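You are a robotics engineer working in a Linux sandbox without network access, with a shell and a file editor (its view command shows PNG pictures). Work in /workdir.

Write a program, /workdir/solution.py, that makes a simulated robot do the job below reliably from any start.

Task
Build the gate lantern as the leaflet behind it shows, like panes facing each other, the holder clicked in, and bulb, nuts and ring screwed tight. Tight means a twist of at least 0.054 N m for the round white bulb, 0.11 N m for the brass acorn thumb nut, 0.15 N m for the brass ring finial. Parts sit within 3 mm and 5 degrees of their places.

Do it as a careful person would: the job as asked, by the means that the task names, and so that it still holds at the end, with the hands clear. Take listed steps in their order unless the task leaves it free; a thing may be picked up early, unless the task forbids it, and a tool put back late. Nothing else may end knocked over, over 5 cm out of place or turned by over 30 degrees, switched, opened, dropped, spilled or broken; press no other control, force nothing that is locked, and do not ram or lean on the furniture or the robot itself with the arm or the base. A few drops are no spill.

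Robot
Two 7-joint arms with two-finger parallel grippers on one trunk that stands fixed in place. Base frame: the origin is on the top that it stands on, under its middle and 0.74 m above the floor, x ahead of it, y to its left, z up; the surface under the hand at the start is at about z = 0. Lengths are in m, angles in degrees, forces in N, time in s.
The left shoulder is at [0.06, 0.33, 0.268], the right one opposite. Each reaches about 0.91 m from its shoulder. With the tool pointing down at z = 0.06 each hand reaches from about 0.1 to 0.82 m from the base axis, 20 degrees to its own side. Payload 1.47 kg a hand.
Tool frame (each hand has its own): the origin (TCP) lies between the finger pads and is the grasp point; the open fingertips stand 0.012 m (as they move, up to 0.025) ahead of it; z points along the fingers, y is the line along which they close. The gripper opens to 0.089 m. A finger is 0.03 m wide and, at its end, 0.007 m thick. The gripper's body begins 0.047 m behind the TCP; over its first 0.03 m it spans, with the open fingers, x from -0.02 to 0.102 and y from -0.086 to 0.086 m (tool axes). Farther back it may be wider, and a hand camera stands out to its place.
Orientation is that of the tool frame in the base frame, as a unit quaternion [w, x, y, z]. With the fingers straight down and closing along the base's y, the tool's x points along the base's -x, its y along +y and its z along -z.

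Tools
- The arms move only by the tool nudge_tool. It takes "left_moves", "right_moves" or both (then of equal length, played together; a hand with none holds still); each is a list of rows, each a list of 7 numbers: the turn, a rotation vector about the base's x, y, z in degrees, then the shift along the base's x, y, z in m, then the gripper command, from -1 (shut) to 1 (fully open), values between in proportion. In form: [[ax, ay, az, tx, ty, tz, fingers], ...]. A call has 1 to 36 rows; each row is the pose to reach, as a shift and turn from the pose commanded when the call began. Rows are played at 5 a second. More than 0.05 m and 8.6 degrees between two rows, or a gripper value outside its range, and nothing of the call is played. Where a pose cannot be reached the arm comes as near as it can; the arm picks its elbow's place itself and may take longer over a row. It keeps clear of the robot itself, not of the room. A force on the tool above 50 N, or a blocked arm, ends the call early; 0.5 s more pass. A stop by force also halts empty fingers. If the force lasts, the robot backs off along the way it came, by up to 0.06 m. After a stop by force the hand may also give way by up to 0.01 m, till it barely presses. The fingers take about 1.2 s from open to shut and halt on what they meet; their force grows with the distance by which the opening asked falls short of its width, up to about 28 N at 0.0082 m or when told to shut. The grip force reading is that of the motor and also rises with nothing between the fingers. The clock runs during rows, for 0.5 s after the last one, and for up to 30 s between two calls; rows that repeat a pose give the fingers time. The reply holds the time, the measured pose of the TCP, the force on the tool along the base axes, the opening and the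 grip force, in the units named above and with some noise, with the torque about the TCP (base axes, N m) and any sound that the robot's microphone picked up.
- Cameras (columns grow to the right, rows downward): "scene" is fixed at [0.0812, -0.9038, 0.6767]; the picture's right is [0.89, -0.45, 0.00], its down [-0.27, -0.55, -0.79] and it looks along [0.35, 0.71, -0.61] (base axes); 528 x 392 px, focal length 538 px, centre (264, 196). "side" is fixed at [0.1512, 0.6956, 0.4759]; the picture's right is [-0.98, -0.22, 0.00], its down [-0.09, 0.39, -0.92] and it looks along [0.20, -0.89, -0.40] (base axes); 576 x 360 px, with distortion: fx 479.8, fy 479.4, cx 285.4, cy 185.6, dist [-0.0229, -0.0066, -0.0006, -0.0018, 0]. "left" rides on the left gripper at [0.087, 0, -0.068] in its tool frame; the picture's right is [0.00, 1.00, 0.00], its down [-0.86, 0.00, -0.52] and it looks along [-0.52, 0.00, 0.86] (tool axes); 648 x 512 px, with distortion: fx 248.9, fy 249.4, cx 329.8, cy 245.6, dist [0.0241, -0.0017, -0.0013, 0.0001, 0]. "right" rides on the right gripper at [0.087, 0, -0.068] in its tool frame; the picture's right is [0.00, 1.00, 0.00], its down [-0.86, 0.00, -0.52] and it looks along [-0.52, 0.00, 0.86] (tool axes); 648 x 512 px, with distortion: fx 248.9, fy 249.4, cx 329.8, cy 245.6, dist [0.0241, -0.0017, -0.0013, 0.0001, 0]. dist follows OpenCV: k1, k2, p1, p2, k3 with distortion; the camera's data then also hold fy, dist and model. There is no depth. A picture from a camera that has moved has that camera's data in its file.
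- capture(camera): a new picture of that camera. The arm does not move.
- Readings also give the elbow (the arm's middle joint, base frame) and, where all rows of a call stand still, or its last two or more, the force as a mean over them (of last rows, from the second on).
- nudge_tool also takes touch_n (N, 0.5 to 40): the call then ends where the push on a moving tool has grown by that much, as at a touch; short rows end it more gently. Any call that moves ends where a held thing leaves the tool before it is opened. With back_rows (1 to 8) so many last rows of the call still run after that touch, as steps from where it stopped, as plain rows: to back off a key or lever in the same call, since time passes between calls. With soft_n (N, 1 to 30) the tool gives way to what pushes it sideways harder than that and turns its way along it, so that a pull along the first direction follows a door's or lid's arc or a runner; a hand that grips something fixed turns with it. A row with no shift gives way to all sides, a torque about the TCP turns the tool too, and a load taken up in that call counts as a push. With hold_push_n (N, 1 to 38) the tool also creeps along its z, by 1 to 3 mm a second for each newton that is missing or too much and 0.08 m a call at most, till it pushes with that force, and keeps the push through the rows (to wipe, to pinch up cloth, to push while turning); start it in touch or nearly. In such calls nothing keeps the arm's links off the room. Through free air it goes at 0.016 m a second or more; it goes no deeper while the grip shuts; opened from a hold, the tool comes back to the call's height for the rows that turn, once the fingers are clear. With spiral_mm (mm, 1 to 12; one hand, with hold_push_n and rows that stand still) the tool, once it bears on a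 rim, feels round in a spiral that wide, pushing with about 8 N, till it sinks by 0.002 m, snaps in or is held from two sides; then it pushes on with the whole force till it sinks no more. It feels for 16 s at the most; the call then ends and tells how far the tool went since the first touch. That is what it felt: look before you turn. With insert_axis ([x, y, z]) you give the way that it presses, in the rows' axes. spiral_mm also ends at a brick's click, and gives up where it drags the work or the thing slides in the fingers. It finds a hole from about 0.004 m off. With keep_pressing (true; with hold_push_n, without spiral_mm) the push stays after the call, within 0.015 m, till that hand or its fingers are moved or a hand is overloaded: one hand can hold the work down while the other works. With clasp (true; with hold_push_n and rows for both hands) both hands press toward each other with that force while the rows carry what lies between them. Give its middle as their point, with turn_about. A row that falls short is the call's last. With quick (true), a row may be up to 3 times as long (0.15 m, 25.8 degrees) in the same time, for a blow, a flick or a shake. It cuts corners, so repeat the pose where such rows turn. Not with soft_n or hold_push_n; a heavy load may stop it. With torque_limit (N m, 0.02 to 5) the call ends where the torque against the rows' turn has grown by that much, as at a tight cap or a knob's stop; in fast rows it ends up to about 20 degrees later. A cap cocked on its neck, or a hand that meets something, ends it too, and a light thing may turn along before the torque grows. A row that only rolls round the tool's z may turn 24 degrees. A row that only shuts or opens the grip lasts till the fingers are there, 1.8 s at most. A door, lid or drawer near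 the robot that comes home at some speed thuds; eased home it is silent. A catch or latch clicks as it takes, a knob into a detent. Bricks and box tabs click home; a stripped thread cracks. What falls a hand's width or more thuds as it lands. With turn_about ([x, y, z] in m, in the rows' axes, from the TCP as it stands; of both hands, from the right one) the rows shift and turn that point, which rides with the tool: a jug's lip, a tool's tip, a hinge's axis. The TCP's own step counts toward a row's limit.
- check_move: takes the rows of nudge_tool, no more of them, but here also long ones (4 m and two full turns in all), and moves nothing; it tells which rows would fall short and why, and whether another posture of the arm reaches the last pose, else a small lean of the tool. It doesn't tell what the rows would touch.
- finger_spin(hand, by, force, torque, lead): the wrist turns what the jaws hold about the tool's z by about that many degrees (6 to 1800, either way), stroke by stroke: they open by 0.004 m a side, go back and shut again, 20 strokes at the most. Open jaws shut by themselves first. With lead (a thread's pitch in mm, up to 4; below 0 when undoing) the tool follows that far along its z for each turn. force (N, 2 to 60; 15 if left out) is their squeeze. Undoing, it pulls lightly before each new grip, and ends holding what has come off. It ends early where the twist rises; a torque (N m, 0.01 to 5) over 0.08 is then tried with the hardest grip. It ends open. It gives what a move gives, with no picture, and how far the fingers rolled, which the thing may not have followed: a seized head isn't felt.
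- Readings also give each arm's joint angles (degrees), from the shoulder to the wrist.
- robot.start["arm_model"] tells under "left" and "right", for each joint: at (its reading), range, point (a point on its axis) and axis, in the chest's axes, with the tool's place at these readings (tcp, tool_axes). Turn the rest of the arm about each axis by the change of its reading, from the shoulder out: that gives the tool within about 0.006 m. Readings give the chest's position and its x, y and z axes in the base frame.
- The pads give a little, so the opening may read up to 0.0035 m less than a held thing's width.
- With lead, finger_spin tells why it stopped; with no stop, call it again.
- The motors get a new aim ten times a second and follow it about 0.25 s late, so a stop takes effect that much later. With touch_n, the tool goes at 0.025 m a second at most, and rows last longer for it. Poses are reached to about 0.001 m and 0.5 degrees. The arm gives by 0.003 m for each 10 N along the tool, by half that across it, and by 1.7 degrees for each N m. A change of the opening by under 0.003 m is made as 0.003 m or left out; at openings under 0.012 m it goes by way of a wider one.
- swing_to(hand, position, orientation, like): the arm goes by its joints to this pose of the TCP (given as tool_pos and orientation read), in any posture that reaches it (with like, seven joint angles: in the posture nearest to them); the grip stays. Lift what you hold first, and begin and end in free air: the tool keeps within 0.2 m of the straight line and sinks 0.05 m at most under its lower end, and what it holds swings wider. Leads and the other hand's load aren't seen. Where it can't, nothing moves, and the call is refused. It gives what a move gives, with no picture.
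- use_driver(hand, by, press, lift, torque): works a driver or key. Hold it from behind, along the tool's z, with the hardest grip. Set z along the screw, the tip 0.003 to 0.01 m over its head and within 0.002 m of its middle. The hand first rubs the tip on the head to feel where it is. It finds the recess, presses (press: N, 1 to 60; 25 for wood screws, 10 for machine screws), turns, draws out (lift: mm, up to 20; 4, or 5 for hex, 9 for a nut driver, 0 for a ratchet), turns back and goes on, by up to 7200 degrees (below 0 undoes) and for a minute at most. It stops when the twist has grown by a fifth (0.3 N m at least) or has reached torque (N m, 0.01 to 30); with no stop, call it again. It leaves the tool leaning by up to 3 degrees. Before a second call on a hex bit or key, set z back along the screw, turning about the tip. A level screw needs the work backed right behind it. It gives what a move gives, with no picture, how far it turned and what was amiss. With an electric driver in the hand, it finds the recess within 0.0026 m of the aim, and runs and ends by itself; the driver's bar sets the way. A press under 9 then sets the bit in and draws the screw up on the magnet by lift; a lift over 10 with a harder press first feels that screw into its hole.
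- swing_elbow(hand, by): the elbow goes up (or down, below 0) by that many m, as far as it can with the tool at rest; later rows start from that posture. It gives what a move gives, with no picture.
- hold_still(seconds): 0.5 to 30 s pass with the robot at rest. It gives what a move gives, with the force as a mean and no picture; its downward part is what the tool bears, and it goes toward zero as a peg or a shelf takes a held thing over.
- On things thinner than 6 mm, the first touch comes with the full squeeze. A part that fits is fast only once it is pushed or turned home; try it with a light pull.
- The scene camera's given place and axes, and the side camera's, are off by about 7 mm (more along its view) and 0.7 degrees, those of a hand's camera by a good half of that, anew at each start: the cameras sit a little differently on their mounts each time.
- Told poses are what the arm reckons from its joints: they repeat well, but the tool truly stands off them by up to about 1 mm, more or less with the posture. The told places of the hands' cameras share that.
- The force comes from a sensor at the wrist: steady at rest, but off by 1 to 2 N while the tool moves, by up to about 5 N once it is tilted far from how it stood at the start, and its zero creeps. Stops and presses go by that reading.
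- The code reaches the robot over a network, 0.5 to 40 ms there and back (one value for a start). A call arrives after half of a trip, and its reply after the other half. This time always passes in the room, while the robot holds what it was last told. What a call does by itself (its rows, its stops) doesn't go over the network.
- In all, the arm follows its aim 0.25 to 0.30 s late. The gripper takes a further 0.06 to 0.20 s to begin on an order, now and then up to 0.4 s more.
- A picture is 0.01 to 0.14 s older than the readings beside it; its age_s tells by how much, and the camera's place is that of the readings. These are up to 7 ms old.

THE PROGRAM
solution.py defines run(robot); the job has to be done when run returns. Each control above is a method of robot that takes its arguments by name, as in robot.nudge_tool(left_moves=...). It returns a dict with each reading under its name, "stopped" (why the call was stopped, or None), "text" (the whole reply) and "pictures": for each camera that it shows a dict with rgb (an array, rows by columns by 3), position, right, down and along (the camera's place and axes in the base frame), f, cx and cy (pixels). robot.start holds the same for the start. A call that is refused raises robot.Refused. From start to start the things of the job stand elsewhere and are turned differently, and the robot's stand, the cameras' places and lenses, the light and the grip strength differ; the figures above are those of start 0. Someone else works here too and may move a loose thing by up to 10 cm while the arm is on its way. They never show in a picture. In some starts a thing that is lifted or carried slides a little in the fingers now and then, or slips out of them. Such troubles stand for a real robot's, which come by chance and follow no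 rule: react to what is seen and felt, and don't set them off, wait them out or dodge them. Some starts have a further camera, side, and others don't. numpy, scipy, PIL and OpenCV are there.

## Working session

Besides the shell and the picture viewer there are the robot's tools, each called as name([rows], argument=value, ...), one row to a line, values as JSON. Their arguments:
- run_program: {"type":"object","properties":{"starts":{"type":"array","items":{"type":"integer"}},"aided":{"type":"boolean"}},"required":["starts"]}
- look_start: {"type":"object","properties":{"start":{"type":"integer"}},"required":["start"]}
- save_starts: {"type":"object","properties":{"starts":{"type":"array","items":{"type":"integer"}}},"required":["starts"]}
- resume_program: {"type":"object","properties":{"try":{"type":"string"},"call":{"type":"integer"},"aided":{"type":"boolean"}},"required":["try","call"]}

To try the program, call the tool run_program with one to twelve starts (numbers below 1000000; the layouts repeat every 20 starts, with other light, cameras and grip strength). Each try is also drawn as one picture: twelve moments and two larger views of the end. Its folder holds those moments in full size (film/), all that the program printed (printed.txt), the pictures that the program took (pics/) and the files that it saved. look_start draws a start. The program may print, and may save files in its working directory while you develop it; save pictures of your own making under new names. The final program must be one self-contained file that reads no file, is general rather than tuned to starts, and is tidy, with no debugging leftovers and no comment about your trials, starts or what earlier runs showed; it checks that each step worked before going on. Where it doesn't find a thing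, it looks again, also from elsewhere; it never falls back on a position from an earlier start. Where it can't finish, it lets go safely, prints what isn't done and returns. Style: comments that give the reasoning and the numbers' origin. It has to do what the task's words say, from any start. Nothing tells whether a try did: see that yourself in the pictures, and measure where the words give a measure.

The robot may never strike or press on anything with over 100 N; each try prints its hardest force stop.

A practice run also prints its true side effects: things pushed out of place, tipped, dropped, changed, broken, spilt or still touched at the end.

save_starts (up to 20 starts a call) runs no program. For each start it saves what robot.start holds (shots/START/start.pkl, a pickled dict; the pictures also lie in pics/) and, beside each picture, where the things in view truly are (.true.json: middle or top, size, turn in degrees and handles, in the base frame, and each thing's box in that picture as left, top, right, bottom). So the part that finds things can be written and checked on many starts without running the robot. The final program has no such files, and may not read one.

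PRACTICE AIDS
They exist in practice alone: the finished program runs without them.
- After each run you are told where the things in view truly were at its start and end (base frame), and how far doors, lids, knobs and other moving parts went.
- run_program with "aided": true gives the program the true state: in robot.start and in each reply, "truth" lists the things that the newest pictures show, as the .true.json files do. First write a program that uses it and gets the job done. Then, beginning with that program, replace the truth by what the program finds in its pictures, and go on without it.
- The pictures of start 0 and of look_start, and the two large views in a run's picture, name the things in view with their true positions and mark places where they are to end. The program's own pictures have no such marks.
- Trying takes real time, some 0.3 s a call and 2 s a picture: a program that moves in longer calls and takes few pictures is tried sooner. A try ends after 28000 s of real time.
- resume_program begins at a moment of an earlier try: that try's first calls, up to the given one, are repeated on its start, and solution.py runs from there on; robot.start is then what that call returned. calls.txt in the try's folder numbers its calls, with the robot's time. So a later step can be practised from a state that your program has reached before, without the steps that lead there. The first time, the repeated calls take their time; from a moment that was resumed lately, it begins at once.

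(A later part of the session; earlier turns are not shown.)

```bash
cd /workdir; cat src/60_site.py; cat src/40_finding.py
```

```text
# ---------------------------------------------------------------- what stands where

class Seat:
    """A part's place on the base (mm). At entry above it the part first meets its guide; at caught it is on it.
    window is how far off it may be there and still go on; centre names a part with play that it sits on."""

    def __init__(self, kind, x, y, z, entry, caught, yaw=0, window=(1, 1), centre=None):
        self.kind, self.T, self.centre = kind, pose(np.array([x, y, z]) * MM, turn(Z, yaw)), centre
        self.entry, self.caught, self.window = entry * MM, caught * MM, np.array(window) * MM


HOME = 2.2 * MM         # parts that are home are seen within 1 mm of their height; the task allows 3 mm
CORNERS = [(ROD, ROD), (ROD, -ROD), (-ROD, -ROD), (-ROD, ROD)]
FRAME_TOP = DECK + 95 + 6
# In the leaflet's order. The heights follow from the parts' sizes; like panes take opposite sides.
SEATS = [Seat(HOLDER, 0, 0, DECK, 14, 10.5),
         Seat(REFLECTOR, 0, 0, DECK, 45, 8, window=(1.5, 1.5)),
         Seat(BULB, 0, 0, DECK + 27, 18, 11),
         *(Seat(POST, x, y, DECK, 110, 105) for x, y in CORNERS),
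         *(Seat(AMBER, 0, y, DECK + 6, 89, 85, 90, (0.9, 0.55)) for y in (ROD, -ROD)),
         *(Seat(OPAL, x, 0, DECK + 6, 89, 85, 0, (0.9, 0.55)) for x in (ROD, -ROD)),
         Seat(FRAME, 0, 0, FRAME_TOP - 6, 15, 11),
         *(Seat(NUT, x, y, FRAME_TOP, 9, 7.9) for x, y in CORNERS),
         Seat(ROOF, 0, 0, FRAME_TOP - 6, 6.7, 3, window=(1.2, 1.2), centre=FRAME),
         Seat(DISC, 0, 0, FRAME_TOP + 46, 17, 12, centre=ROOF),
         Seat(RING, 0, 0, FRAME_TOP + 57.3, 7.5, 7, centre=ROOF)]


class Thread:
    """Pitch (mm) and turns to the seat, as the hand sinks while screwing. The twist (N m) that means seated stands
    clear of the wrist sensor's noise; tight is the task's. pace is the degrees a row, last those of the last turn."""

    def __init__(self, pitch, turns, seated, tight, pace, last):
        self.pitch, self.length = pitch * MM, turns * pitch * MM
        self.seated, self.tight, self.pace, self.last = seated, tight, pace, last


# The pads slip on the round nut not far above its twist, so its last turn is a long one.
THREADS = {BULB: Thread(2.7, 3, 0.05, 0.054, 2, 4),
           NUT: Thread(0.8, 6, 0.07, 0.11, 3, 120),
           RING: Thread(0.8, 6, 0.08, 0.15, 1.5, 6)}

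# Large and plain things come first: their footprints are then barred to the others.
SEARCH_ORDER = (FRAME, ROOF, POST, DISC, AMBER, BULB, OPAL, HOLDER, REFLECTOR, RING, NUT)
# What carries a standing part stays behind: a rack, a stand, two blocks, a peg.
CARRIERS = {AMBER: box(-9, 9, -32, 32, 0, 22), OPAL: box(-9, 9, -32, 32, 0, 22), BULB: STAND.mesh,
            POST: lathe([(2, 0), (2, 35), (0, 35)], 8),
            FRAME: box(-17, 17, 37, 56, -16, 0) + box(-17, 17, -56, -37, -16, 0),
            DISC: lathe([(3, -10), (3, 14), (0, 14)]) + lathe([(14, -10), (14, 0), (0, 0)])}


class Site:
    """The board, what is fixed on it, the lantern as far as it is built, and the loose parts."""

    def __init__(self, survey, base_pose):
        self.filled, self.loose = {}, []
        self.board, self.half = survey.board()
        self.lantern = Thing(BASE, base_pose)
        # The leaflet leans back from 15 mm behind the board, 0.56 m for each m of height.
        z, y = np.meshgrid(np.arange(0, 0.27, 0.008), np.arange(-self.half[1], self.half[1], 0.008))
        self.fixtures = apply(self.board, np.c_[self.half[0] + 0.015 + 0.56 * z.ravel(), y.ravel(), z.ravel() - BOARD])
        self.grid = survey.grid
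        self.plugs = survey.vote('vivid', 6 * MM) > 0.4

    def beyond_board(self, points):
        """How far each point lies outside the board's edges, across its depth and its length."""
        return np.abs(apply(inv(self.board), points)[..., :2]) - self.half

    def on_leaflet(self, points):
        return apply(inv(self.board), points)[..., 0] > self.half[0] + 15 * MM

    def ground(self, near, size):
        """Points on what lies flat round a place: the bare top, the board, and leads' plugs, as high as the board."""
        close = np.abs(self.grid - near[:2]).max(2) < size
        points = np.c_[self.grid[close], np.zeros(close.sum())]
        pins = ndimage.binary_dilation(self.plugs, iterations=4)       # bare metal, 8 mm long and 8 mm up
        high = (self.beyond_board(points).max(1) < 1 * MM) | self.plugs[close]
        points[:, 2] = np.where(high, BOARD, pins[close] * 8 * MM)
        return points

    def obstacles(self, near, but=None):
        points = np.concatenate([self.fixtures, self.lantern.skin] + [t.skin for t in self.loose if t is not but])
        return points[np.linalg.norm(points[:, :2] - near[:2], axis=1) < 0.22]

    @property
    def top(self):
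        return self.lantern.skin[:, 2].max()

    def wanted(self, kind):
        return sum(seat.kind is kind and seat not in self.filled for seat in SEATS)

    def find_lantern(self, survey):
        """The base is loose too. Its colour shows its place, and its turn but for quarter turns; the least is taken."""
        kind, yaw = self.lantern.kind, heading(self.lantern.T[:3, 0])
        guesses = [self.lantern, *survey.guesses(kind, kind.rests, survey.footprint([]), 3)]
        poses = [pose(guess.T[:3, 3], turn(Z, yaw + wrap(heading(guess.T[:3, 0]) - yaw, 90))) for guess in guesses]
        things = [Thing(kind, T) for T in poses]
        seen = pick_out(refine(thing, best_views(survey.views, thing, 3), 8, range(-8, 9, 2)) for thing in things)
        if not seen:
            raise Trouble('the base is not in sight')
        self.lantern = seen[0]

    def on_guide(self, seat, views):
        """The best match for the seat's part anywhere on its guide, or on top of it."""
        kind, home, blockers = seat.kind, self.lantern.T @ self.place(seat), [self.lantern.mesh]
        yaws = np.arange(0, 180, 10) if kind is RING else (-8, -4, 0, 4, 8) if kind.period else (0,)
        heights = np.r_[np.arange(0, min(seat.entry, 20 * MM), 2 * MM), seat.entry - 1 * MM]
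        tries = [raised(home, height) @ pose(R=turn(Z, yaw)) for height in heights for yaw in yaws]
        T = best_pose(kind.mesh, tries, patch(8, 1), views, blockers)
        T = fit(kind.mesh, T, views, T, (2, 2, 2, 2, 2, 4 if kind.period else 0.01), blockers, reaches=CLOSE)
        thing = Thing(kind, T, likeness(kind.mesh, T, views, blockers=blockers)[0])
        print('  on guide', kind.name, ((T - home)[:3, 3] / MM).round(1), round(apart(T, home), 1), round(thing.merit, 2))
        return [thing] if thing.merit > LIKE else []

    def take_stock(self, survey, rivals=(), upset=None):
        """Find all parts that are not yet built in: on the board or over its edge, or on the bare top beside it.
        After trouble with one kind, that is sought afresh, also fallen over; the others are if they have moved."""
        flat = np.dstack([survey.grid, np.zeros(survey.grid.shape[:2])])
        off_board = self.beyond_board(flat).max(-1)
        decoys = self.on_leaflet(flat) | (off_board > 0) & (flat[..., 0] < 0.15)       # the robot's feet are white too
        known = [refine(thing, best_views(survey.views, thing)) for thing in self.loose]
        known = [thing for thing in known if thing.merit > 1.4 * LIKE]
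        self.loose = [thing for thing in known if thing.kind is not upset]
        rivals = [*rivals, *(thing for thing in known if thing.kind is upset)]
        for kind in SEARCH_ORDER:
            count = self.wanted(kind) - sum(thing.kind is kind for thing in self.loose)
            if count <= 0:
                continue
            others, rests = [self.lantern] + self.loose, kind.rests + kind.falls * bool(upset)
            overhang = kind.height if upset or kind is RING else 0
            matches = survey.find(kind, count, others, decoys | (off_board > overhang), rests)
            matches += [thing for thing in rivals if thing.kind is kind]
            if len(pick_out(matches, count, 1.5 * LIKE if upset else LIKE)) < count:
                lower = sorted({(tilt, -BOARD / MM) for tilt, _ in rests})
                matches += survey.find(kind, count, others, decoys | (off_board < 0), lower)
            self.loose += pick_out(matches, count)
        print('  stock', [(t.kind.name[:4], float(round(t.merit, 2)), *([] if t.upright else ['lying'])) for t in self.loose])

    def height_over(self, seat, thing):
        """How far up the seat's guide the thing is; infinite if it is not on it."""
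        T = inv(self.lantern.T @ self.place(seat)) @ thing.T
        askew = max(angle_between(T[:3, 2], Z), 0 if thing.kind in THREADS or not thing.kind.period
                    else abs(wrap(heading(T[:3, 0]), thing.kind.period)))
        # Inside the task's 3 mm and 5 degrees; a thread that has only just caught may lean more.
        on_it = np.linalg.norm(T[:2, 3]) < 2.6 * MM and askew < (8 if thing.kind in THREADS else 4)
        return T[2, 3] if on_it else np.inf

    def parts_for(self, seat):
        """First one that is on the lantern already, then well seen ones near the robot."""
        things = [thing for thing in self.loose if thing.kind is seat.kind]
        if not things:
            raise Trouble(f'no {seat.kind.name} is in sight')
        return sorted(things, key=lambda thing: (np.linalg.norm((thing.T - self.lantern.T)[:2, 3]) > 0.08,
                                                 0.1 * thing.middle[0] - min(thing.merit, 0.5)))

    def note_carriers(self, survey):
        """The bulb may lie beside its stand, so that is also looked for by itself."""
        stands = pick_out(survey.find(STAND, 1, [self.lantern] + [t for t in self.loose if t.kind is not BULB]))
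        clouds = [self.fixtures] + [stand.skin for stand in stands]
        for thing in self.loose:
            if thing.kind in CARRIERS and thing.upright:
                yaw = wrap(heading(thing.T[:3, 0]), thing.kind.period or 360)
                clouds.append(apply(pose(thing.T[:3, 3], turn(Z, yaw)), CARRIERS[thing.kind].skin()))
        self.fixtures = np.concatenate(clouds)

    def free_spots(self, size, near):
        """Places on the board for a thing of this radius, first near ones with room for the fingers.
        The gripper's body is wider, and needs 30 mm more from what is tall."""
        places = apply(self.board, patch(400, 10))
        places = places[self.beyond_board(places).max(1) < -size - 5 * MM]
        points = np.concatenate([self.fixtures, self.lantern.skin] + [t.skin for t in self.loose])
        low, tall = (cKDTree(p[:, :2]).query(places[:, :2])[0] for p in (points, points[points[:, 2] > 0.06]))
        room = np.minimum(np.minimum(low, tall - 0.03), size + 0.035)
        return places[np.argsort(0.05 * np.linalg.norm(places - near, axis=1) - room)]

    def ways_out(self, thing):
        """Level shifts that take a thing towards most room, and neither against others nor off the board.
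        What it touches now cannot tell the ways apart; all else counts 6 mm lower, to leave out what it lies on."""
        skin, ground = thing.skin, self.ground(thing.middle, 0.17)
        on_board = self.beyond_board(thing.middle).max() < 0
        steps = ground[(ground[:, 2] > 0) & ~on_board]
        points = np.concatenate([self.obstacles(thing.middle, but=thing), steps]) - 6 * MM * Z
        plan, walls = cKDTree(points[:, :2]), cKDTree(points[cKDTree(skin).query(points)[0] > 4 * MM])
        ways = []
        for yaw in range(0, 360, 15):
            for way in np.outer(np.arange(10, 101, 10) * MM, turn(Z, yaw) @ X):
                if (walls.query(skin + way, distance_upper_bound=3 * MM)[0].min() < np.inf
                        or on_board and self.beyond_board(thing.middle + way).max() > -15 * MM):
                    break
                ways.append((min(plan.query((skin + way)[::5, :2])[0].min(), 0.04) + 0.02 * np.linalg.norm(way), way))
        return [way for _, way in sorted(ways, key=lambda way: -way[0])]

    def ways_to_edge(self, pane):
        """Rows of poses that slide a pane, flat on the board, till one end juts over the front edge; short ones first.
        Its middle stays 8 mm inside, so that it does not tip. It turns all along, or early, or late."""
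        x, y, z = apply(inv(self.board), pane.middle)
        if z > 5 * MM or abs(pane.T[2, 0]) < 0.997 or self.beyond_board(pane.middle).max() > 0:
            return
        points = self.obstacles(pane.middle - self.board[:3, 0] * (x + self.half[0]) / 2, but=pane)
        walls = cKDTree(points[cKDTree(pane.skin).query(points)[0] > 4 * MM])       # what it touches now, it leaves
        ways = []
        for aside, facing in itertools.product(np.arange(-120, 121, 10) * MM, (0, 180, -15, 15, 165, 195)):
            shift = self.board[:3, :3] @ [8 * MM - self.half[0] - x, aside, 0] / MM
            yaw = wrap(heading(self.board[:3, 0]) + facing - heading(pane.T[:3, 2]))
            if abs(y + aside) < self.half[1] - 0.05:
                ways.append((np.linalg.norm(shift) + 0.3 * abs(yaw) + 20 * (facing % 180 > 0), shift, yaw))
        for _, shift, yaw in sorted(ways, key=lambda way: way[0]):
            steps = np.linspace(0, 1, int(max(np.linalg.norm(shift) / 6, abs(yaw) / 3)) + 2)[1:]
            for turns in (steps, ramp(steps, 0, 0.4), ramp(steps, 0.6, 1)):
                poses = [moved(pane.T, np.r_[s * shift, 0, 0, t * yaw], pose(pane.middle)) for s, t in zip(steps, turns)]
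                if all(walls.query(apply(T, pane.kind.skin[::3]), distance_upper_bound=3 * MM)[0].min() == np.inf
                       for T in poses):
                    yield poses

    def place(self, seat):
        """The seat's pose on the base, shifted with the part that it sits on."""
        shifts = [T[:3, 3] * [1, 1, 0] for other, T in self.filled.items() if other.kind is seat.centre]
        return shifted(seat.T, sum(shifts))

    def fill(self, seat, T):
        """Add the part to the lantern's model, level and home, but shifted and turned as in this pose on the base."""
        self.filled[seat] = T = pose([*T[:2, 3], seat.T[2, 3]], turn(Z, heading(T[:3, 0])))
        self.lantern = Thing(self.lantern.kind.joined(seat.kind, T), self.lantern.T)


# ---------------------------------------------------------------- finding things

LIKE = 0.33     # outlines that fit reach a likeness of 0.45 to 0.8, chance matches seldom 0.3
CLEARLY = 0.05      # the likeness by which a far-fetched match must beat the expected one
CLOSE = 3, 2, 1.5, 1.5      # how far (pixels) the rounds of a fit look for edges where the guess is good
WIDE_BORE = 7.1     # with its countersink the holder's bore for the bulb looks 7.3 mm in radius, that for the stub 6.6


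def best_views(views, thing, n=5):
    """The nearest views that show most of the thing."""
    points = thing.skin[::25]
    showing = [view for view in views if view.sees(points).mean() > 0.6]
    return sorted(showing, key=lambda view: np.linalg.norm(view.eye - thing.middle))[:n]


def refine(thing, views, search=4, yaws=(0,), blockers=()):
    """Slide and turn the thing on its support to where it looks best, then fit its pose."""
    kind, T = thing.kind, thing.T
    # A fallen pane or post may lean on anything, so with several views its tilt and height are sought too, in turn.
    leaning = kind in (POST, *PANES) and not thing.upright and len(views) > 1
    for k, (axis, angles) in enumerate([(Y, range(-12, 13, 3)), (Z, yaws)] * 2 if leaning else [(Z, yaws)]):
        pivot = pose(apply(T, kind.middle), turn(Z, heading(T[:3, 2])))
        turned = [moved(T, np.r_[0, 0, 0, axis * angle], pivot) for angle in angles]
        shifts = patch(min(search, 8), 1) if k > 1 else patch(search, max(search / 12, 1 if len(views) > 1 else 0.5))
        T = best_pose(kind.mesh, turned, shifts @ (pivot[:3, :3] @ swing(Z, axis)).T, views, blockers)
    # What stands is level and at its support's height; a finial, post or pane that lies may lean on an edge,
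    # but one view cannot tell its height.
    if thing.upright:
        spread = (4, 4, 0.05, 0.01, 0.01, 6 if kind.period else 0.01)
    elif kind in (RING, POST, *PANES):
        spread = (4, 4, 3 if len(views) > 1 else 0.7, 10, 10, 10)
    else:
        spread = (4, 4, 0.3, 0.3, 0.3, 10)
    reaches = (4, 3, 2, 1.5) if thing.upright else (5, 4, 3, 3, 2, 2, 1.5)
    T = fit(kind.mesh, T, views, pose(apply(T, kind.middle)), spread, blockers, reaches=reaches)
    return Thing(kind, T, likeness(kind.mesh, T, views, blockers=blockers)[0])


class Survey:
    """Views of the work top, and for each place and height the share of them in which it has a given colour.
    The leaflet shows the parts in their own colours on white, so a view has no say where it has that behind."""
    CELL = 2 * MM

    def __init__(self, views, on_leaflet=None, corner=(0.1, -0.65), size=(0.55, 1.15)):
        self.views, self.on_leaflet, self.corner = views, on_leaflet, np.array(corner)
        self.grid = np.stack(np.meshgrid(*(np.arange(0, s, self.CELL) for s in size), indexing='ij'), -1) + corner
        self.votes, self.colour, self.masks = {}, None, []

    def vote(self, colour, z):
        z = 3 * round(z / MM / 3)
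        if (colour, z) not in self.votes:
            if colour != self.colour:
                self.colour = colour
                self.masks = [np.uint8(np.dstack([view.colour(colour), view.free]) * 255 * view.free[..., None])
                              for view in self.views]
            coarse = np.dstack([self.grid[::4, ::4], np.full(self.grid[::4, ::4].shape[:2], z * MM)])
            both = 0
            for view, mask in zip(self.views, self.masks):
                # Where the view shows each place, and its say there: near views count most.
                say = np.exp(-(np.linalg.norm(coarse - view.eye, axis=2) / 0.25) ** 2) / 255
                if self.on_leaflet:
                    behind = view.eye + (coarse - view.eye) * view.eye[2] / max(view.eye[2] - z * MM, MM)
                    say *= ~self.on_leaflet(behind)
                uv, say = (cv2.warpAffine(a.astype(np.float32), 4 * np.eye(2, 3), self.grid.shape[1::-1])
                           for a in (view.project(coarse), say))
                both = both + cv2.remap(mask, uv, None, cv2.INTER_LINEAR) * say[..., None]
            self.votes[colour, z] = both[..., 0] / (both[..., 1] + 0.03)
        return self.votes[colour, z]

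    def footprint(self, things):
        taken = np.zeros(self.grid.shape[:2], np.uint8)
        for thing in things:
            cells = ((thing.skin[:, 1::-1] - self.corner[::-1]) / self.CELL).round().astype(np.int32)
            cv2.fillConvexPoly(taken, cv2.convexHull(cells), 1)
        return taken > 0

    def board(self):
        """The board's outline: the least rectangle round the wood's largest patch, with what stands on it."""
        wood = ndimage.binary_opening(self.vote('wood', BOARD) > 0.5, iterations=2)
        labels = ndimage.label(ndimage.binary_closing(wood, iterations=4))[0]
        largest = labels == np.bincount(labels[labels > 0]).argmax()
        centre, size, yaw = cv2.minAreaRect((self.grid[largest] / MM).astype(np.float32))
        if abs(wrap(yaw, 180)) > 45:
            size, yaw = size[::-1], yaw + 90
        return pose([*np.array(centre) * MM, BOARD], turn(Z, wrap(yaw, 180))), np.array(size) * MM / 2

    def guesses(self, kind, rests, barred, n):
        """For each way of resting, the places and turns at which most of the kind's spots have its colour."""
        for tilt, support in rests:
            period = 360 if tilt else kind.period
            yaws = np.arange(0, period, min(np.degrees(6 * MM / kind.radius), 15)) if period else [0]
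            best, which = np.zeros((2, *barred.shape), np.float32)
            for yaw in yaws:
                spots = apply(kind.resting(tilt, support, yaw), kind.spots)
                cells = (spots[:, :2] / self.CELL).round().astype(int)
                score = sum(np.roll(self.vote(kind.colour, z) * ~barred, -cell, (0, 1))
                            for z, cell in zip(spots[:, 2], cells)) * ~barred / len(spots)
                which[score > best], best = yaw, np.maximum(best, score)
            peaks = np.argwhere((best == ndimage.maximum_filter(best, 9)) & (best > max(0.15, 0.35 * best.max())))
            for cell in sorted(map(tuple, peaks), key=lambda c: -best[c])[:n]:
                yield Thing(kind, kind.resting(tilt, support, which[cell], self.grid[cell]), best[cell])

    def coloured(self, thing, barred):
        """The share of a thing's spots that have its colour."""
        spots = apply(thing.T, thing.kind.spots)
        cells = np.clip((spots[:, :2] - self.corner) / self.CELL, 0, np.array(barred.shape) - 1).round().astype(int)
        return np.mean([self.vote(thing.kind.colour, z)[i, j] * ~barred[i, j] for z, (i, j) in zip(spots[:, 2], cells)])

    def find(self, kind, count=1, others=(), barred=False, rests=None):
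        """The best matches by colour and outline, clear of the other things."""
        barred = self.footprint(others) | barred
        guesses = list(self.guesses(kind, rests or kind.rests, barred, count + 7))
        rough = [likeness(kind.mesh, guess.T, best_views(self.views, guess, 3), patch(6, 1.5)).max()
                 for guess in guesses]
        matches = []
        for i in np.argsort([-(0.2 + look) * guess.merit for look, guess in zip(rough, guesses)])[:count + 4]:
            guess, views = guesses[i], best_views(self.views, guesses[i])
            # Leaning on an edge, the finial's loop is not level; and a pane's colour does not tell its longer sides.
            spins = {RING: [turn(Z, a) for a in (-20, 20, -40, 40)], AMBER: [turn(X, 90)], OPAL: [turn(X, 90)]}
            search = 18 if kind in PANES or kind is POST and not guess.upright else 7     # long parts are guessed worse
            for R in [np.eye(3)] + spins.get(kind, []) * (not guess.upright):
                spun = Thing(kind, guess.T @ pose(kind.middle - R @ kind.middle, R))
                match = refine(spun, views, search, kind.yaws_to_try(guess.upright))
                match.merit *= ramp(self.coloured(match, barred), -0.3, 0.6)
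                matches.append(match)
        return matches


def pick_out(matches, count=1, least=LIKE):
    """The best of the matches that are not one and the same thing."""
    found = []
    for match in sorted(matches, key=lambda match: -match.merit):
        gap = min((np.linalg.norm((match.middle - other.middle)[:2]) for other in found), default=np.inf)
        if match.merit > least and gap > max(15 * MM, 0.4 * match.kind.height):
            found.append(match)
    return found[:count]


def mouth(view, T):
    """The radius (mm) of the dark bore in the top of a holder at about T: where the mean light on circles round its
    middle is half way up. Blur does not shift that. The middle is where dark inside and light outside differ most."""
    radii = np.arange(3, 11, 0.5)
    circles = np.array([circle(radius, 44, 24) for radius in radii]) * MM + patch(3, 0.25)[:, None, None]
    light = sample(view.smooth, view.project(apply(T, circles))).mean((2, 3))
    light = light[(light[:, -6:].mean(1) - light[:, :7].mean(1)).argmax()]
    return radii[-1] + 0.25 - 0.5 * ramp(light, light[:3].mean(), light[-2:].mean()).sum()


def wood_colour(views):
    """The board's colour: the commonest warm one in the work area in front of the robot. The wood's red is 1.35
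    to 1.65 times its blue; the mat's and the black parts' is about 1, that of copper and brass over 2."""
    area = patch(120, 8) * [1, 2, 1] + [0.35, -0.05, BOARD]
    colours = np.concatenate([sample(view.smooth, view.project(area[view.sees(area)])) for view in views])
    red, blue = colours[:, 0], colours[:, 2]
    return np.median(colours[(red > 1.2 * blue) & (red < 2 * blue)], 0)


def calibrate(views, base):
    """The camera mount's error, from views of the base with the wrist turned different ways: only the true
    mount puts the base in one and the same place, level and on the board, in all of them."""
    marks = np.array([(x, y, z) for x in (-ROD, ROD) for y in (-ROD, ROD) for z in (DECK, ROD_TOP)]) * MM
    seen = []
    for view in views:
        # The mount is off by up to 12 mm, most of all along the line of sight.
        shifts = patch(12, 1.5)
        starts = [shifted(base.T, unit(base.middle - view.eye) * depth * MM) for depth in range(-12, 13, 3)]
        scores = [likeness(BASE.mesh, T, [view], shifts) for T in starts]
        starts = [shifted(starts[i], shifts[scores[i].argmax()]) for i in np.argsort(-np.max(scores, 1))[:3]]
        fits = [fit(BASE.mesh, T, [view], pose(base.middle), (3, 3, 3, 1, 1, 1)) for T in starts]
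        T = max(fits, key=lambda T: likeness(BASE.mesh, T, [view])[0])
        seen.append(apply(inv(view.T) @ T, marks))

    def misfit(x):
        mount = moved(np.eye(4), x[:6], np.eye(4))
        places = apply(moved(base.T, np.array([x[6], x[7], 0, 0, 0, x[8]]), base.T), marks)
        errors = [apply(view.told @ mount, points) - places for view, points in zip(views, seen)]
        return np.r_[np.ravel(errors) / MM, x[:3] / 5, x[3:6] / 0.5]      # mounts are off by some 4 mm and 0.4 degrees

    x = least_squares(misfit, np.zeros(9), loss='soft_l1').x
    return moved(np.eye(4), x[:6], np.eye(4))
```

```bash
cd /workdir; sed -n 1,420p src/70_builder.py
```

```text
# ---------------------------------------------------------------- the work

ATTEMPTS = 15       # for each step: a pane that has fallen flat offers only its 3 mm edges, and may take many
STROKE = 145       # the wrist turns this far to either side while screwing; its joint ends at 175 degrees
# Where the left hand looks from (x, y, facing); the right one mirrors it. Attempts at a step take them in turn.
ROUNDS = (((0.4, 0.4, 0), (0.3, 0.28, -90), (0.4, 0.22, 0), (0.45, 0.12, -90), (0.4, 0.02, 0)),
          ((0.42, 0.5, -30), (0.3, 0.36, 0), (0.44, 0.26, -60), (0.3, 0.16, -10), (0.22, 0.06, -70), (0.46, 0, -30)))


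class Load:
    """A part in a hand: its pose in the tool's frame, and the pose in which it can be put back.
    Once it is on its guide, it is safer let go of than pulled off."""

    def __init__(self, kind, grip, home):
        self.kind, self.grip, self.T, self.home = kind, grip, inv(grip.tool), home
        self.stood = home is not None and Thing(kind, home).upright
        self.slide = 22 if kind in (POST, *PANES) else 13       # the most (mm) that it can slide without falling
        self.on_guide = False


class Builder:
    """The two hands at work on the site."""

    def __init__(self, robot):
        self.hands = []
        self.hands += [Hand(robot, name, self.hands) for name in ('right', 'left')]
        self.site, self.misses, self.attempt = None, [], 0

    def other(self, hand):
        return self.hands[hand is self.hands[0]]

    # ---- getting about

    def level(self, hand, *poses):
        """The tool's height at which the hand and its load, turned as in these poses, pass over everything.
        The 25 mm to spare are for a part that slides in the fingers."""
        top = self.site.top if self.site else BOARD + ROD_TOP * MM
        points = gripper_points(0.03)
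        if hand.load:
            points = np.r_[points, apply(hand.load.T, hand.load.kind.skin)]
        return top + max(-(points @ T[2, :3]).min() for T in poses) + 25 * MM

    def above(self, hand, T, level):
        """The pose at that height over T. Empty fingers leave and come along their own length."""
        rise = max(level - T[2, 3], 0)
        return backed(T, -rise / T[2, 2]) if T[2, 2] < -0.8 and not hand.load else raised(T, rise)

    def travel(self, hand, goal):
        """Up, over everything on the board, and down."""
        level = self.level(hand, hand.aim, goal)
        hand.go(*[self.above(hand, T, level) for T in (hand.aim, goal) if T[2, 3] < level - 2 * MM], goal)
        hand.lift_elbow()

    def park(self, hand):
        """To its own side, out of the other arm's way; 50 mm more height allow for the dip of a swing."""
        rest, level = pose([0.3, 0.47 * hand.side, 0.34], down(0)), self.level(hand, hand.aim) + 0.05
        if np.linalg.norm(hand.p - rest[:3, 3]) > 0.02:
            if hand.p[2] < level:
                hand.go(self.above(hand, hand.aim, level))
            try:
                hand.unwind(rest)
            except Trouble:
                self.travel(hand, rest)

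    # ---- looking

    def overview(self, hand):
        """Pictures of this hand's half of the work top; the camera looks down and back under the hand."""
        for each in self.hands:
            self.park(each)
        hand.command, views = WIDEST, []
        for x, y, facing in ROUNDS[self.attempt % 2]:
            self.travel(hand, pose([x, y * hand.side, 0.26], down(facing * hand.side)))
            views.append(hand.look())
        return views

    def look_round(self, hand, lantern):
        """Pictures of the lantern from four sides."""
        self.park(self.other(hand))
        centre, views = np.r_[lantern.T[:2, 3], lantern.skin[:, 2].max() + 0.05], []
        for roll in (-135, -45, 45, 135):
            self.travel(hand, pose(centre, down(hand.azimuth(centre) + roll)))
            views.append(hand.look())
        return views

    def get_bearings(self):
        """Look over the work top, find the base, learn from it how the cameras sit, then find the parts."""
        views = {hand: self.overview(hand) for hand in self.hands}
        for hand, own in views.items():
            hand.wood = wood_colour(own)
            for view in own:
                view.wood = hand.wood
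        # Till the cameras' mounts are known, outlines fit less well.
        base = next(iter(pick_out(Survey(sum(views.values(), [])).find(BASE), least=LIKE / 2)), None)
        if not base:
            raise Trouble('the base is not in sight')
        for hand, own in reversed(views.items()):
            own += self.look_round(hand, base)
            hand.mount = calibrate(own[-4:], base)
            print(hand.name, 'mount', (hand.mount[:3, 3] / MM).round(2), rotvec(hand.mount[:3, :3]).round(2), base.merit)
            for view in own:
                view.remount(hand.mount)
            base = refine(base, own[-4:], 10)
            if base.merit < LIKE:
                raise Trouble('the pictures of the base disagree')
        views = sum(views.values(), [])
        self.site = Site(Survey(views), pose(base.T[:3, 3], turn(Z, wrap(heading(base.T[:3, 0]), 90))))
        survey = Survey(views, self.site.on_leaflet)
        self.site.take_stock(survey)
        self.site.note_carriers(survey)

    def sight_lantern(self, view, blockers=()):
        """The base is loose, and each arm errs in its own way: so it is found anew in the picture at hand.
        A weak match may mean that it has been pushed or twisted; then a wider search follows."""
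        lantern = self.site.lantern
        mesh, best = lantern.kind.mesh, None
        for yaws, shifts in ((0,), patch(3, 0.75)), (range(-8, 9, 2), patch(10, 1)):
            tries = [pose([*lantern.T[:2, 3], BOARD], turn(Z, heading(lantern.T[:3, 0]) + yaw)) for yaw in yaws]
            T = best_pose(mesh, tries, shifts, [view], blockers)
            T = fit(mesh, T, [view], raised(T, 0.06), (2, 2, 0.4, 0.06, 0.06, 1.5), blockers, reaches=CLOSE)
            seen = Thing(lantern.kind, T, likeness(mesh, T, [view], blockers=blockers)[0])
            print('  lantern', (T[:3, 3] / MM).round(2), rotvec(T[:3, :3]).round(2), round(seen.merit, 2))
            best = seen if not best or seen.merit > best.merit + CLEARLY else best
            if best.merit > 1.7 * LIKE:
                break
        if best.merit < LIKE:
            raise Trouble('the base is not where it was')
        lantern.T = best.T

    def sight_load(self, hand, view):
        """Between the pads a part can slide; and unless it stood when taken, it may be pitched about their line.
        One picture tells little along its line of sight, so a slide is looked for only along the fingers."""
        load, pads = hand.load, view.tool @ pose(Z * 0.015)
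        mesh, spread = load.kind.mesh, (1, 0.3, 0.4, 0.3, 0.7, 0.5 if load.kind.period else 0.01)
        slides = np.outer(np.arange(-4, load.slide + 1) * MM, pads[:3, 2])
        if load.stood:      # it cannot be deeper in the fingers; what looks so is a shift along the pads
            slides[:4] = np.outer(np.arange(-4, 0) * 0.8 * MM, pads[:3, 0])
        pitches = np.arange(1) if load.stood else np.arange(-12, 13, 2)
        turned = [moved(view.tool @ load.T, np.r_[0, 0, 0, 0, pitch, 0], pads) for pitch in pitches]
        scores = np.array([likeness(mesh, T, [view], slides, held_in=view) - 0.004 * abs(pitch)
                           for T, pitch in zip(turned, pitches)])
        i, j = np.unravel_index(scores.argmax(), scores.shape)
        fits = [fit(mesh, T, [view], pads, spread, held_in=view)
                for T in (view.tool @ load.T, shifted(turned[i], slides[j]))]
        merits = [likeness(mesh, T, [view], held_in=view)[0] for T in fits]
        T = fits[int(merits[1] > merits[0] + CLEARLY)]
        change = inv(view.tool) @ T @ inv(load.T)  # debug
        print('  load', ((inv(view.tool) @ T - load.T)[:3, 3] / MM).round(2), rotvec(change[:3, :3]).round(2), np.round(merits, 2), pitches[i], j - 4)
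        load.T = inv(view.tool) @ T

    # ---- taking a part

    def options(self, thing, grips):
        """Hands and grips, first those with the most room round the fingers and the easiest pose. The hand on the
        part's side of the lantern has the first choice, and a hand that is already in place keeps to its plan."""
        around = self.site.obstacles(thing.middle, but=thing)
        ground = self.site.ground(thing.middle, max(0.055, thing.kind.height))
        own = self.hands[int(thing.middle[1] > self.site.lantern.T[1, 3])]
        options = []
        for grip in grips:
            tool = thing.T @ grip.tool
            below = min(clearance(tool, grip, ground), 3 * MM)
            room = below and min(clearance(tool, grip, around), ROOMY)
            for hand in self.hands:
                if min(below, room) > 0.4 * MM and hand.strain(tool) < 1:
                    ready = np.linalg.norm(hand.p - tool[:3, 3]) < 0.1 and apart(hand.T, tool) < 6
                    ease = 3 * (hand is own) + 1.5 * ready - 4 * hand.strain(tool) - 3 * self.missed(tool)
                    options.append((room + 1.5 * below + grip.merit + ease * MM, hand, grip))
                    grip.note = round(room / MM, 1), round(below / MM, 1), round(hand.strain(tool), 2)
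        return [option[1:] for option in sorted(options, key=lambda option: -option[0])]

    def choose(self, thing):
        """The best hand and grip, or None. A fallen post or pane may be taken by either end."""
        kind, option = thing.kind, None
        if thing.upright:
            option = next(iter(self.options(thing, fitting_grips(kind, (0, -8, 8, -16, 16, -24, 24)))), None)
        elif kind is NUT:
            option = next(iter(self.options(thing, righting_grips(thing))), None)
        else:
            ends = [thing.T] + [thing.reversed] * (kind in (POST, *PANES))
            for shallow, thing.T in itertools.product((False, True), ends):
                options = self.options(thing, (grip for grip in passing_grips(thing) if grip.shallow == shallow))
                option = next(((hand, grip) for hand, grip in options if any(taking_over(kind, grip))), None)
                if option:
                    break
        option = option or next(iter(self.options(thing, makeshift_grips(thing))), None)
        if option: hand, grip = option; print('  grip', hand.name, *grip.note, 'makeshift' * grip.makeshift, round(hand.roll(thing.T @ grip.tool)), round((grip.opening - grip.width) / MM), (grip.tool[:3, 3] / MM).round(1), (thing.T @ grip.tool)[:3, 2].round(2), grip.tool[:3, 0].round(2))
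        return option

    @contextmanager
    def trying(self, tool):
        """A grasp that ends in trouble stays on the list of misses."""
        self.misses.append(tool)
        yield
        self.misses.pop()

    def missed(self, tool):
        """How often a grasp like this one has come to nothing."""
        return sum(np.linalg.norm(T[:3, 3] - tool[:3, 3]) < 4 * MM and apart(T, tool) < 10 for T in self.misses)

    def close_in(self, thing):
        """Hover over the part and find it anew from there; returns the hand and grip, planned on that picture."""
        kind, looked = thing.kind, []
        for _ in range(4):
            hand, grip = self.choose(thing) or (None, None)
            misses = sum(np.linalg.norm((T[:3, 3] - thing.middle)[:2]) < kind.height for T in self.misses)
            if (not grip or misses > 1) and (kind is NUT or not thing.upright):
                self.drag(thing)
            if not grip:
                raise Trouble(f'there is no way to take hold of the {kind.name}')
            hover = backed(thing.T @ grip.tool, grip.reach(kind) + 12 * MM)
            if hand in looked and apart(hand.T, hover) < 20 and np.linalg.norm(hand.p - hover[:3, 3]) < 25 * MM:
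                return hand, grip
            self.park(self.other(hand))
            wider = Grip(grip.tool, grip.opening, min(0.02, max(0.06 - grip.opening, 0)))      # for a free view
            roomy = clearance(hover, wider, self.site.obstacles(thing.middle, but=thing)) > 4 * MM
            hand.command = wider.opening if roomy else grip.opening
            with self.trying(thing.T @ grip.tool):
                self.travel(hand, hover)
            yaws = (-4, -2, 0, 2, 4) if kind.period or not thing.upright else (0,)
            seen = refine(thing, [hand.look()], 5, yaws, [self.site.lantern.mesh])
            print('  seen', ((seen.T - thing.T)[:3, 3] / MM).round(1), rotvec(seen.T[:3, :3] @ thing.T[:3, :3].T).round(1), round(seen.merit, 2))
            if seen.merit < LIKE:
                raise Trouble(f'the {kind.name} is not where it was')
            thing.T, looked = seen.T, [hand]
        raise Trouble(f'the pictures of the {kind.name} disagree')

    def take_hold(self, thing, may_slide=True):
        """Down round the part, feeling the way, and shut; returns the hand."""
        hand, grip = self.close_in(thing)
        goal = thing.T @ grip.tool
        hover = backed(goal, grip.reach(thing.kind) + 10 * MM)
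        hand.command = grip.opening
        with self.trying(goal):
            hand.go(hover, hover)
            if hand.feel((goal, 5 * MM)) or np.linalg.norm(hand.p - goal[:3, 3]) > 3 * MM:
                raise Trouble(f'the fingers did not get round the {thing.kind.name}')
            if grip.shallow:
                # Lying flat, its edges are only 3 mm high. So the fingertips feel for the ground, and rise again
                # by a little less than they will stretch as they shut.
                hand.feel((backed(goal, -8 * MM), 1 * MM), touch=3)
                hand.play([backed(hand.aim, fingertip(grip.width) - fingertip(grip.opening) - 0.7 * MM)])
                grip.tool = inv(thing.T) @ hand.aim
            if not (grip.shallow and may_slide and self.slide_to_edge(hand, grip, thing)):
                self.close_on(hand, Load(thing.kind, grip, thing.T))
                self.site.loose.remove(thing)
                return hand
        self.misses = []
        return self.take_hold(thing, may_slide=False)

    def slide_to_edge(self, hand, grip, pane):
        """A shallow hold seldom lifts a pane, but it steers it. Where the pane juts over the board's edge, the fingers
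        can reach past it. Returns whether there was a way."""
        around = self.site.obstacles(pane.middle, but=pane)
        for poses in self.site.ways_to_edge(pane):
            path = [T @ grip.tool for T in poses]
            if all(hand.strain(T) < 1 for T in path) and all(clearance(T, grip, around) > 1 * MM for T in path[1::2]):
                break
        else:
            return False
        print('  slide', len(path), (Thing(pane.kind, poses[-1]).middle / MM).round(), round(apart(poses[-1], pane.T)))
        hand.fingers(grip.width - 3 * MM)       # about 10 N: a hard squeeze would ride up over the edges
        if hand.play(path):
            raise Trouble(f'the {pane.kind.name} does not slide')
        hand.command = grip.opening     # the fingertips draw back as they open
        hand.wait(hand.aim)
        hand.go(raised(hand.aim, 0.03), step=0.01)
        pane.T = poses[-1]
        return True

    def close_on(self, hand, load, slack=1.5 * MM):
        """The opening must match the part's width, less the 3.5 mm by which the pads may give."""
        hand.squeeze(load.grip.width)
        if not max(load.grip.width - 4 * MM, 1 * MM) < hand.opening < load.grip.width + slack:
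            raise Trouble(f'the fingers did not close on the {load.kind.name}')
        hand.load = load

    def fetch(self, thing):
        """Returns the hand that holds the part the way that it is to be put in."""
        kind, bore_to_beat = thing.kind, WIDE_BORE
        for _ in range(5):
            hand = self.take_hold(thing)
            hand.go(raised(hand.aim, 0.03), step=0.008)
            if hand.load.grip.makeshift:
                # What lies across the line from the shoulder can be taken either way round.
                roll, across = hand.roll(hand.T), hand.azimuth(hand.p) + 90 - heading(thing.T[:3, 2])
                yaw = 0 if thing.upright else wrap(roll + across, 180) - roll
                turned = moved(thing.T, np.r_[0, 0, 0, 0, 0, yaw], pose(thing.middle))
                thing = self.set_down(hand, self.open_place(hand, turned))
            elif thing.upright:
                return hand
            elif kind is NUT:
                # Let go of 33 degrees off upright, it rights itself; it would topple from about 48.
                leaning = pose(hand.p, down(hand.azimuth(hand.p)) @ turn(Y, 90 - 33))
                thing = self.set_down(hand, self.open_place(hand, leaning @ hand.load.T))
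                thing.T = pose([*thing.middle[:2], BOARD])
            else:
                grip, T, view = self.offer(hand)
                # A lying holder's ends differ only in their bores, which are best told apart face on.
                if kind is HOLDER: print('  mouth', mouth(view, T), bore_to_beat)
                if kind is HOLDER and mouth(view, T) <= bore_to_beat:
                    bore_to_beat = mouth(view, T)
                    self.withdraw(self.other(hand))
                    thing = self.set_down(hand, self.open_place(hand, thing.T))
                    thing.T = thing.reversed
                    continue
                hand = self.take_over(hand, grip, T)
                if kind is not RING:
                    return hand
                # The finial can slide along the pads as it is passed on, and its short thread leaves no room
                # for doubt about its height. Taken anew from the board, it is where it is thought to be.
                thing = self.stand_up(hand)
        raise Trouble(f'the {kind.name} cannot be taken the right way')

    def drag(self, thing):
        """Pull a fallen part into the open. The pads' rubber holds better on it than it does on the ground."""
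        around, options = self.site.obstacles(thing.middle, but=thing), self.options(thing, dragging_grips(thing))
        for way, (hand, grip) in itertools.product(self.site.ways_out(thing)[:12], options[:40]):
            path = hand.line(thing.T @ grip.tool, shifted(thing.T @ grip.tool, way), 5 * MM)
            if hand.strain(path[-1]) < 1 and all(clearance(T, grip, around) > 2 * MM for T in path[::2]):
                break
        else:
            raise Trouble(f'there is no way to take hold of the {thing.kind.name}')
        print('  drag', hand.name, (way / MM).round(), (grip.tool[:3, 3] / MM).round(), grip.note)
        self.park(self.other(hand))
        hand.command, self.misses = 0, []
        self.travel(hand, raised(thing.T @ grip.tool, 15 * MM))
        if hand.feel((raised(thing.T @ grip.tool, -8 * MM), 1.5 * MM), touch=3):
            hand.play(hand.line(hand.aim, shifted(hand.aim, way), 2 * MM), hold_push_n=5)
        raise Trouble(f'the {thing.kind.name} could not be grasped, and had to be dragged')

    def open_place(self, hand, T):
        """A pose for the part in hand like T, as seen from the shoulder, but on a free spot in easy reach."""
        load, thing = hand.load, Thing(hand.load.kind, T)
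        lowest = np.r_[thing.middle[:2], thing.skin[:, 2].min()]
        for spot in self.site.free_spots(np.linalg.norm((thing.skin - lowest)[:, :2], axis=1).max(), lowest):
            place = pose(spot, turn(Z, hand.azimuth(spot) - hand.azimuth(lowest))) @ shifted(T, -lowest)
            tool = place @ inv(load.T)
            if (hand.strain(tool) < 1 and hand.strain(pose(spot, down(hand.azimuth(spot)))) < 0.3
                    and clearance(tool, load.grip, self.site.obstacles(spot)) > ROOMY):
                return place
        raise Trouble(f'there is no room to put the {load.kind.name} down')

    def set_down(self, hand, T):
        """Down till the part rests on something, be that sooner than expected."""
        goal, thing = T @ inv(hand.load.T), Thing(hand.load.kind, T)
        self.travel(hand, self.above(hand, goal, self.level(hand, goal)))
        if not hand.feel((raised(goal, 15 * MM), 20 * MM), touch=6):
            hand.feel((raised(goal, -8 * MM), 1.5 * MM), touch=3)
        self.let_go(hand)
        self.site.loose.append(thing)
        return thing

    def stand_up(self, hand):
        """Stand the part in hand on a free spot, the tool straight down with its wrist in mid range."""
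        yaw = heading((down(hand.azimuth(hand.p)) @ hand.load.T[:3, :3])[:, 0])
        return self.set_down(hand, self.open_place(hand, pose(hand.p, turn(Z, yaw))))

    def offer(self, giver):
        """The two tools meet in an upright V, each from its own side. Returns the other hand's grip, and the part's
        pose as that hand sees it, with the picture."""
        taker, load = self.other(giver), giver.load
        kind = load.kind
        ways = load.grip.tool[:3, 2], -Z
        across, under = unit(ways[0] - ways[1]), unit(ways[0] + ways[1])
        R = np.array([-giver.side * Y, -Z, giver.side * X]).T @ np.array([across, under, np.cross(across, under)])
        place = pose([0.36, 0, self.site.top + 0.11], R)
        self.travel(giver, place @ load.grip.tool)
        self.sight_load(giver, giver.look())
        rooms = dict(taking_over(kind, load.grip))
        grip = max(rooms, key=lambda grip: rooms[grip] + grip.merit - 4 * MM * taker.strain(place @ grip.tool))
        over = grip.reach(kind) + 12 * MM
        taker.command = min(grip.opening + 0.02, 0.06)
        taker.go(backed(place @ grip.tool, over + 0.08), backed(place @ grip.tool, over))
        view, fingers = taker.look(), [gripper_mesh(giver.opening).at(giver.T)]
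        T = best_pose(kind.mesh, [giver.T @ load.T], patch(4, 1) @ place[:3, :3].T, [view], fingers)
        spread = 1.5, 1.5, 1.5, 5 if kind.period else 0.5, 5, 0.5
        T = fit(kind.mesh, T, [view], giver.T @ pose(Z * 0.015), spread, fingers)
        print('  offered', ((T - giver.T @ load.T)[:3, 3] / MM).round(1), rotvec(giver.T[:3, :3].T @ T[:3, :3] @ load.T[:3, :3].T).round(1), likeness(kind.mesh, T, [view], blockers=fingers))
        return grip, T, view

    def take_over(self, giver, grip, T):
        taker, load = self.other(giver), giver.load
        taker.command = grip.opening
        taker.go(*[backed(T @ grip.tool, grip.reach(load.kind) + 12 * MM)] * 2)
        if taker.feel((T @ grip.tool, 5 * MM)):
            raise Trouble(f'the fingers met something by the {load.kind.name}')
        self.close_on(taker, Load(load.kind, grip, None), slack=4 * MM)      # it may sit askew till the giver lets go
        giver.load = None
        giver.fingers(load.grip.opening)
        self.withdraw(giver)
        return taker

    def withdraw(self, hand):
        hand.go(backed(hand.aim, 0.03), step=0.01)
        hand.go(backed(hand.aim, 0.07))
        self.park(hand)

    # ---- putting it in

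    def facing_for(self, hand, seat):
        """The seat's pose, turned in one of the ways that come to the same, with room for the gripper.
        A thread begins with the wrist wound back as far as it goes."""
        load, points = hand.load, self.site.obstacles(self.site.lantern.T[:3, 3])
        options = []
        for yaw in range(0, 360, 5 if load.kind in THREADS else load.kind.period or 15):
            T = self.site.place(seat) @ pose(R=turn(Z, yaw))
            tool = self.site.lantern.T @ T @ inv(load.T)
            if load.kind in THREADS:
                options.append((-abs(hand.roll(tool) - STROKE), T))
            else:
                options.append((min(clearance(tool, load.grip, points), ROOMY) - 4 * MM * hand.strain(tool), T))
        print('  place score', round(max(o[0] for o in options) / MM, 1))
        return max(options, key=lambda option: option[0])[1]

    def line_up(self, hand, seat):
        """Bring the part just over its guide; returns its place on the base and the tool's pose with it seated."""
        place = self.facing_for(hand, seat)
```

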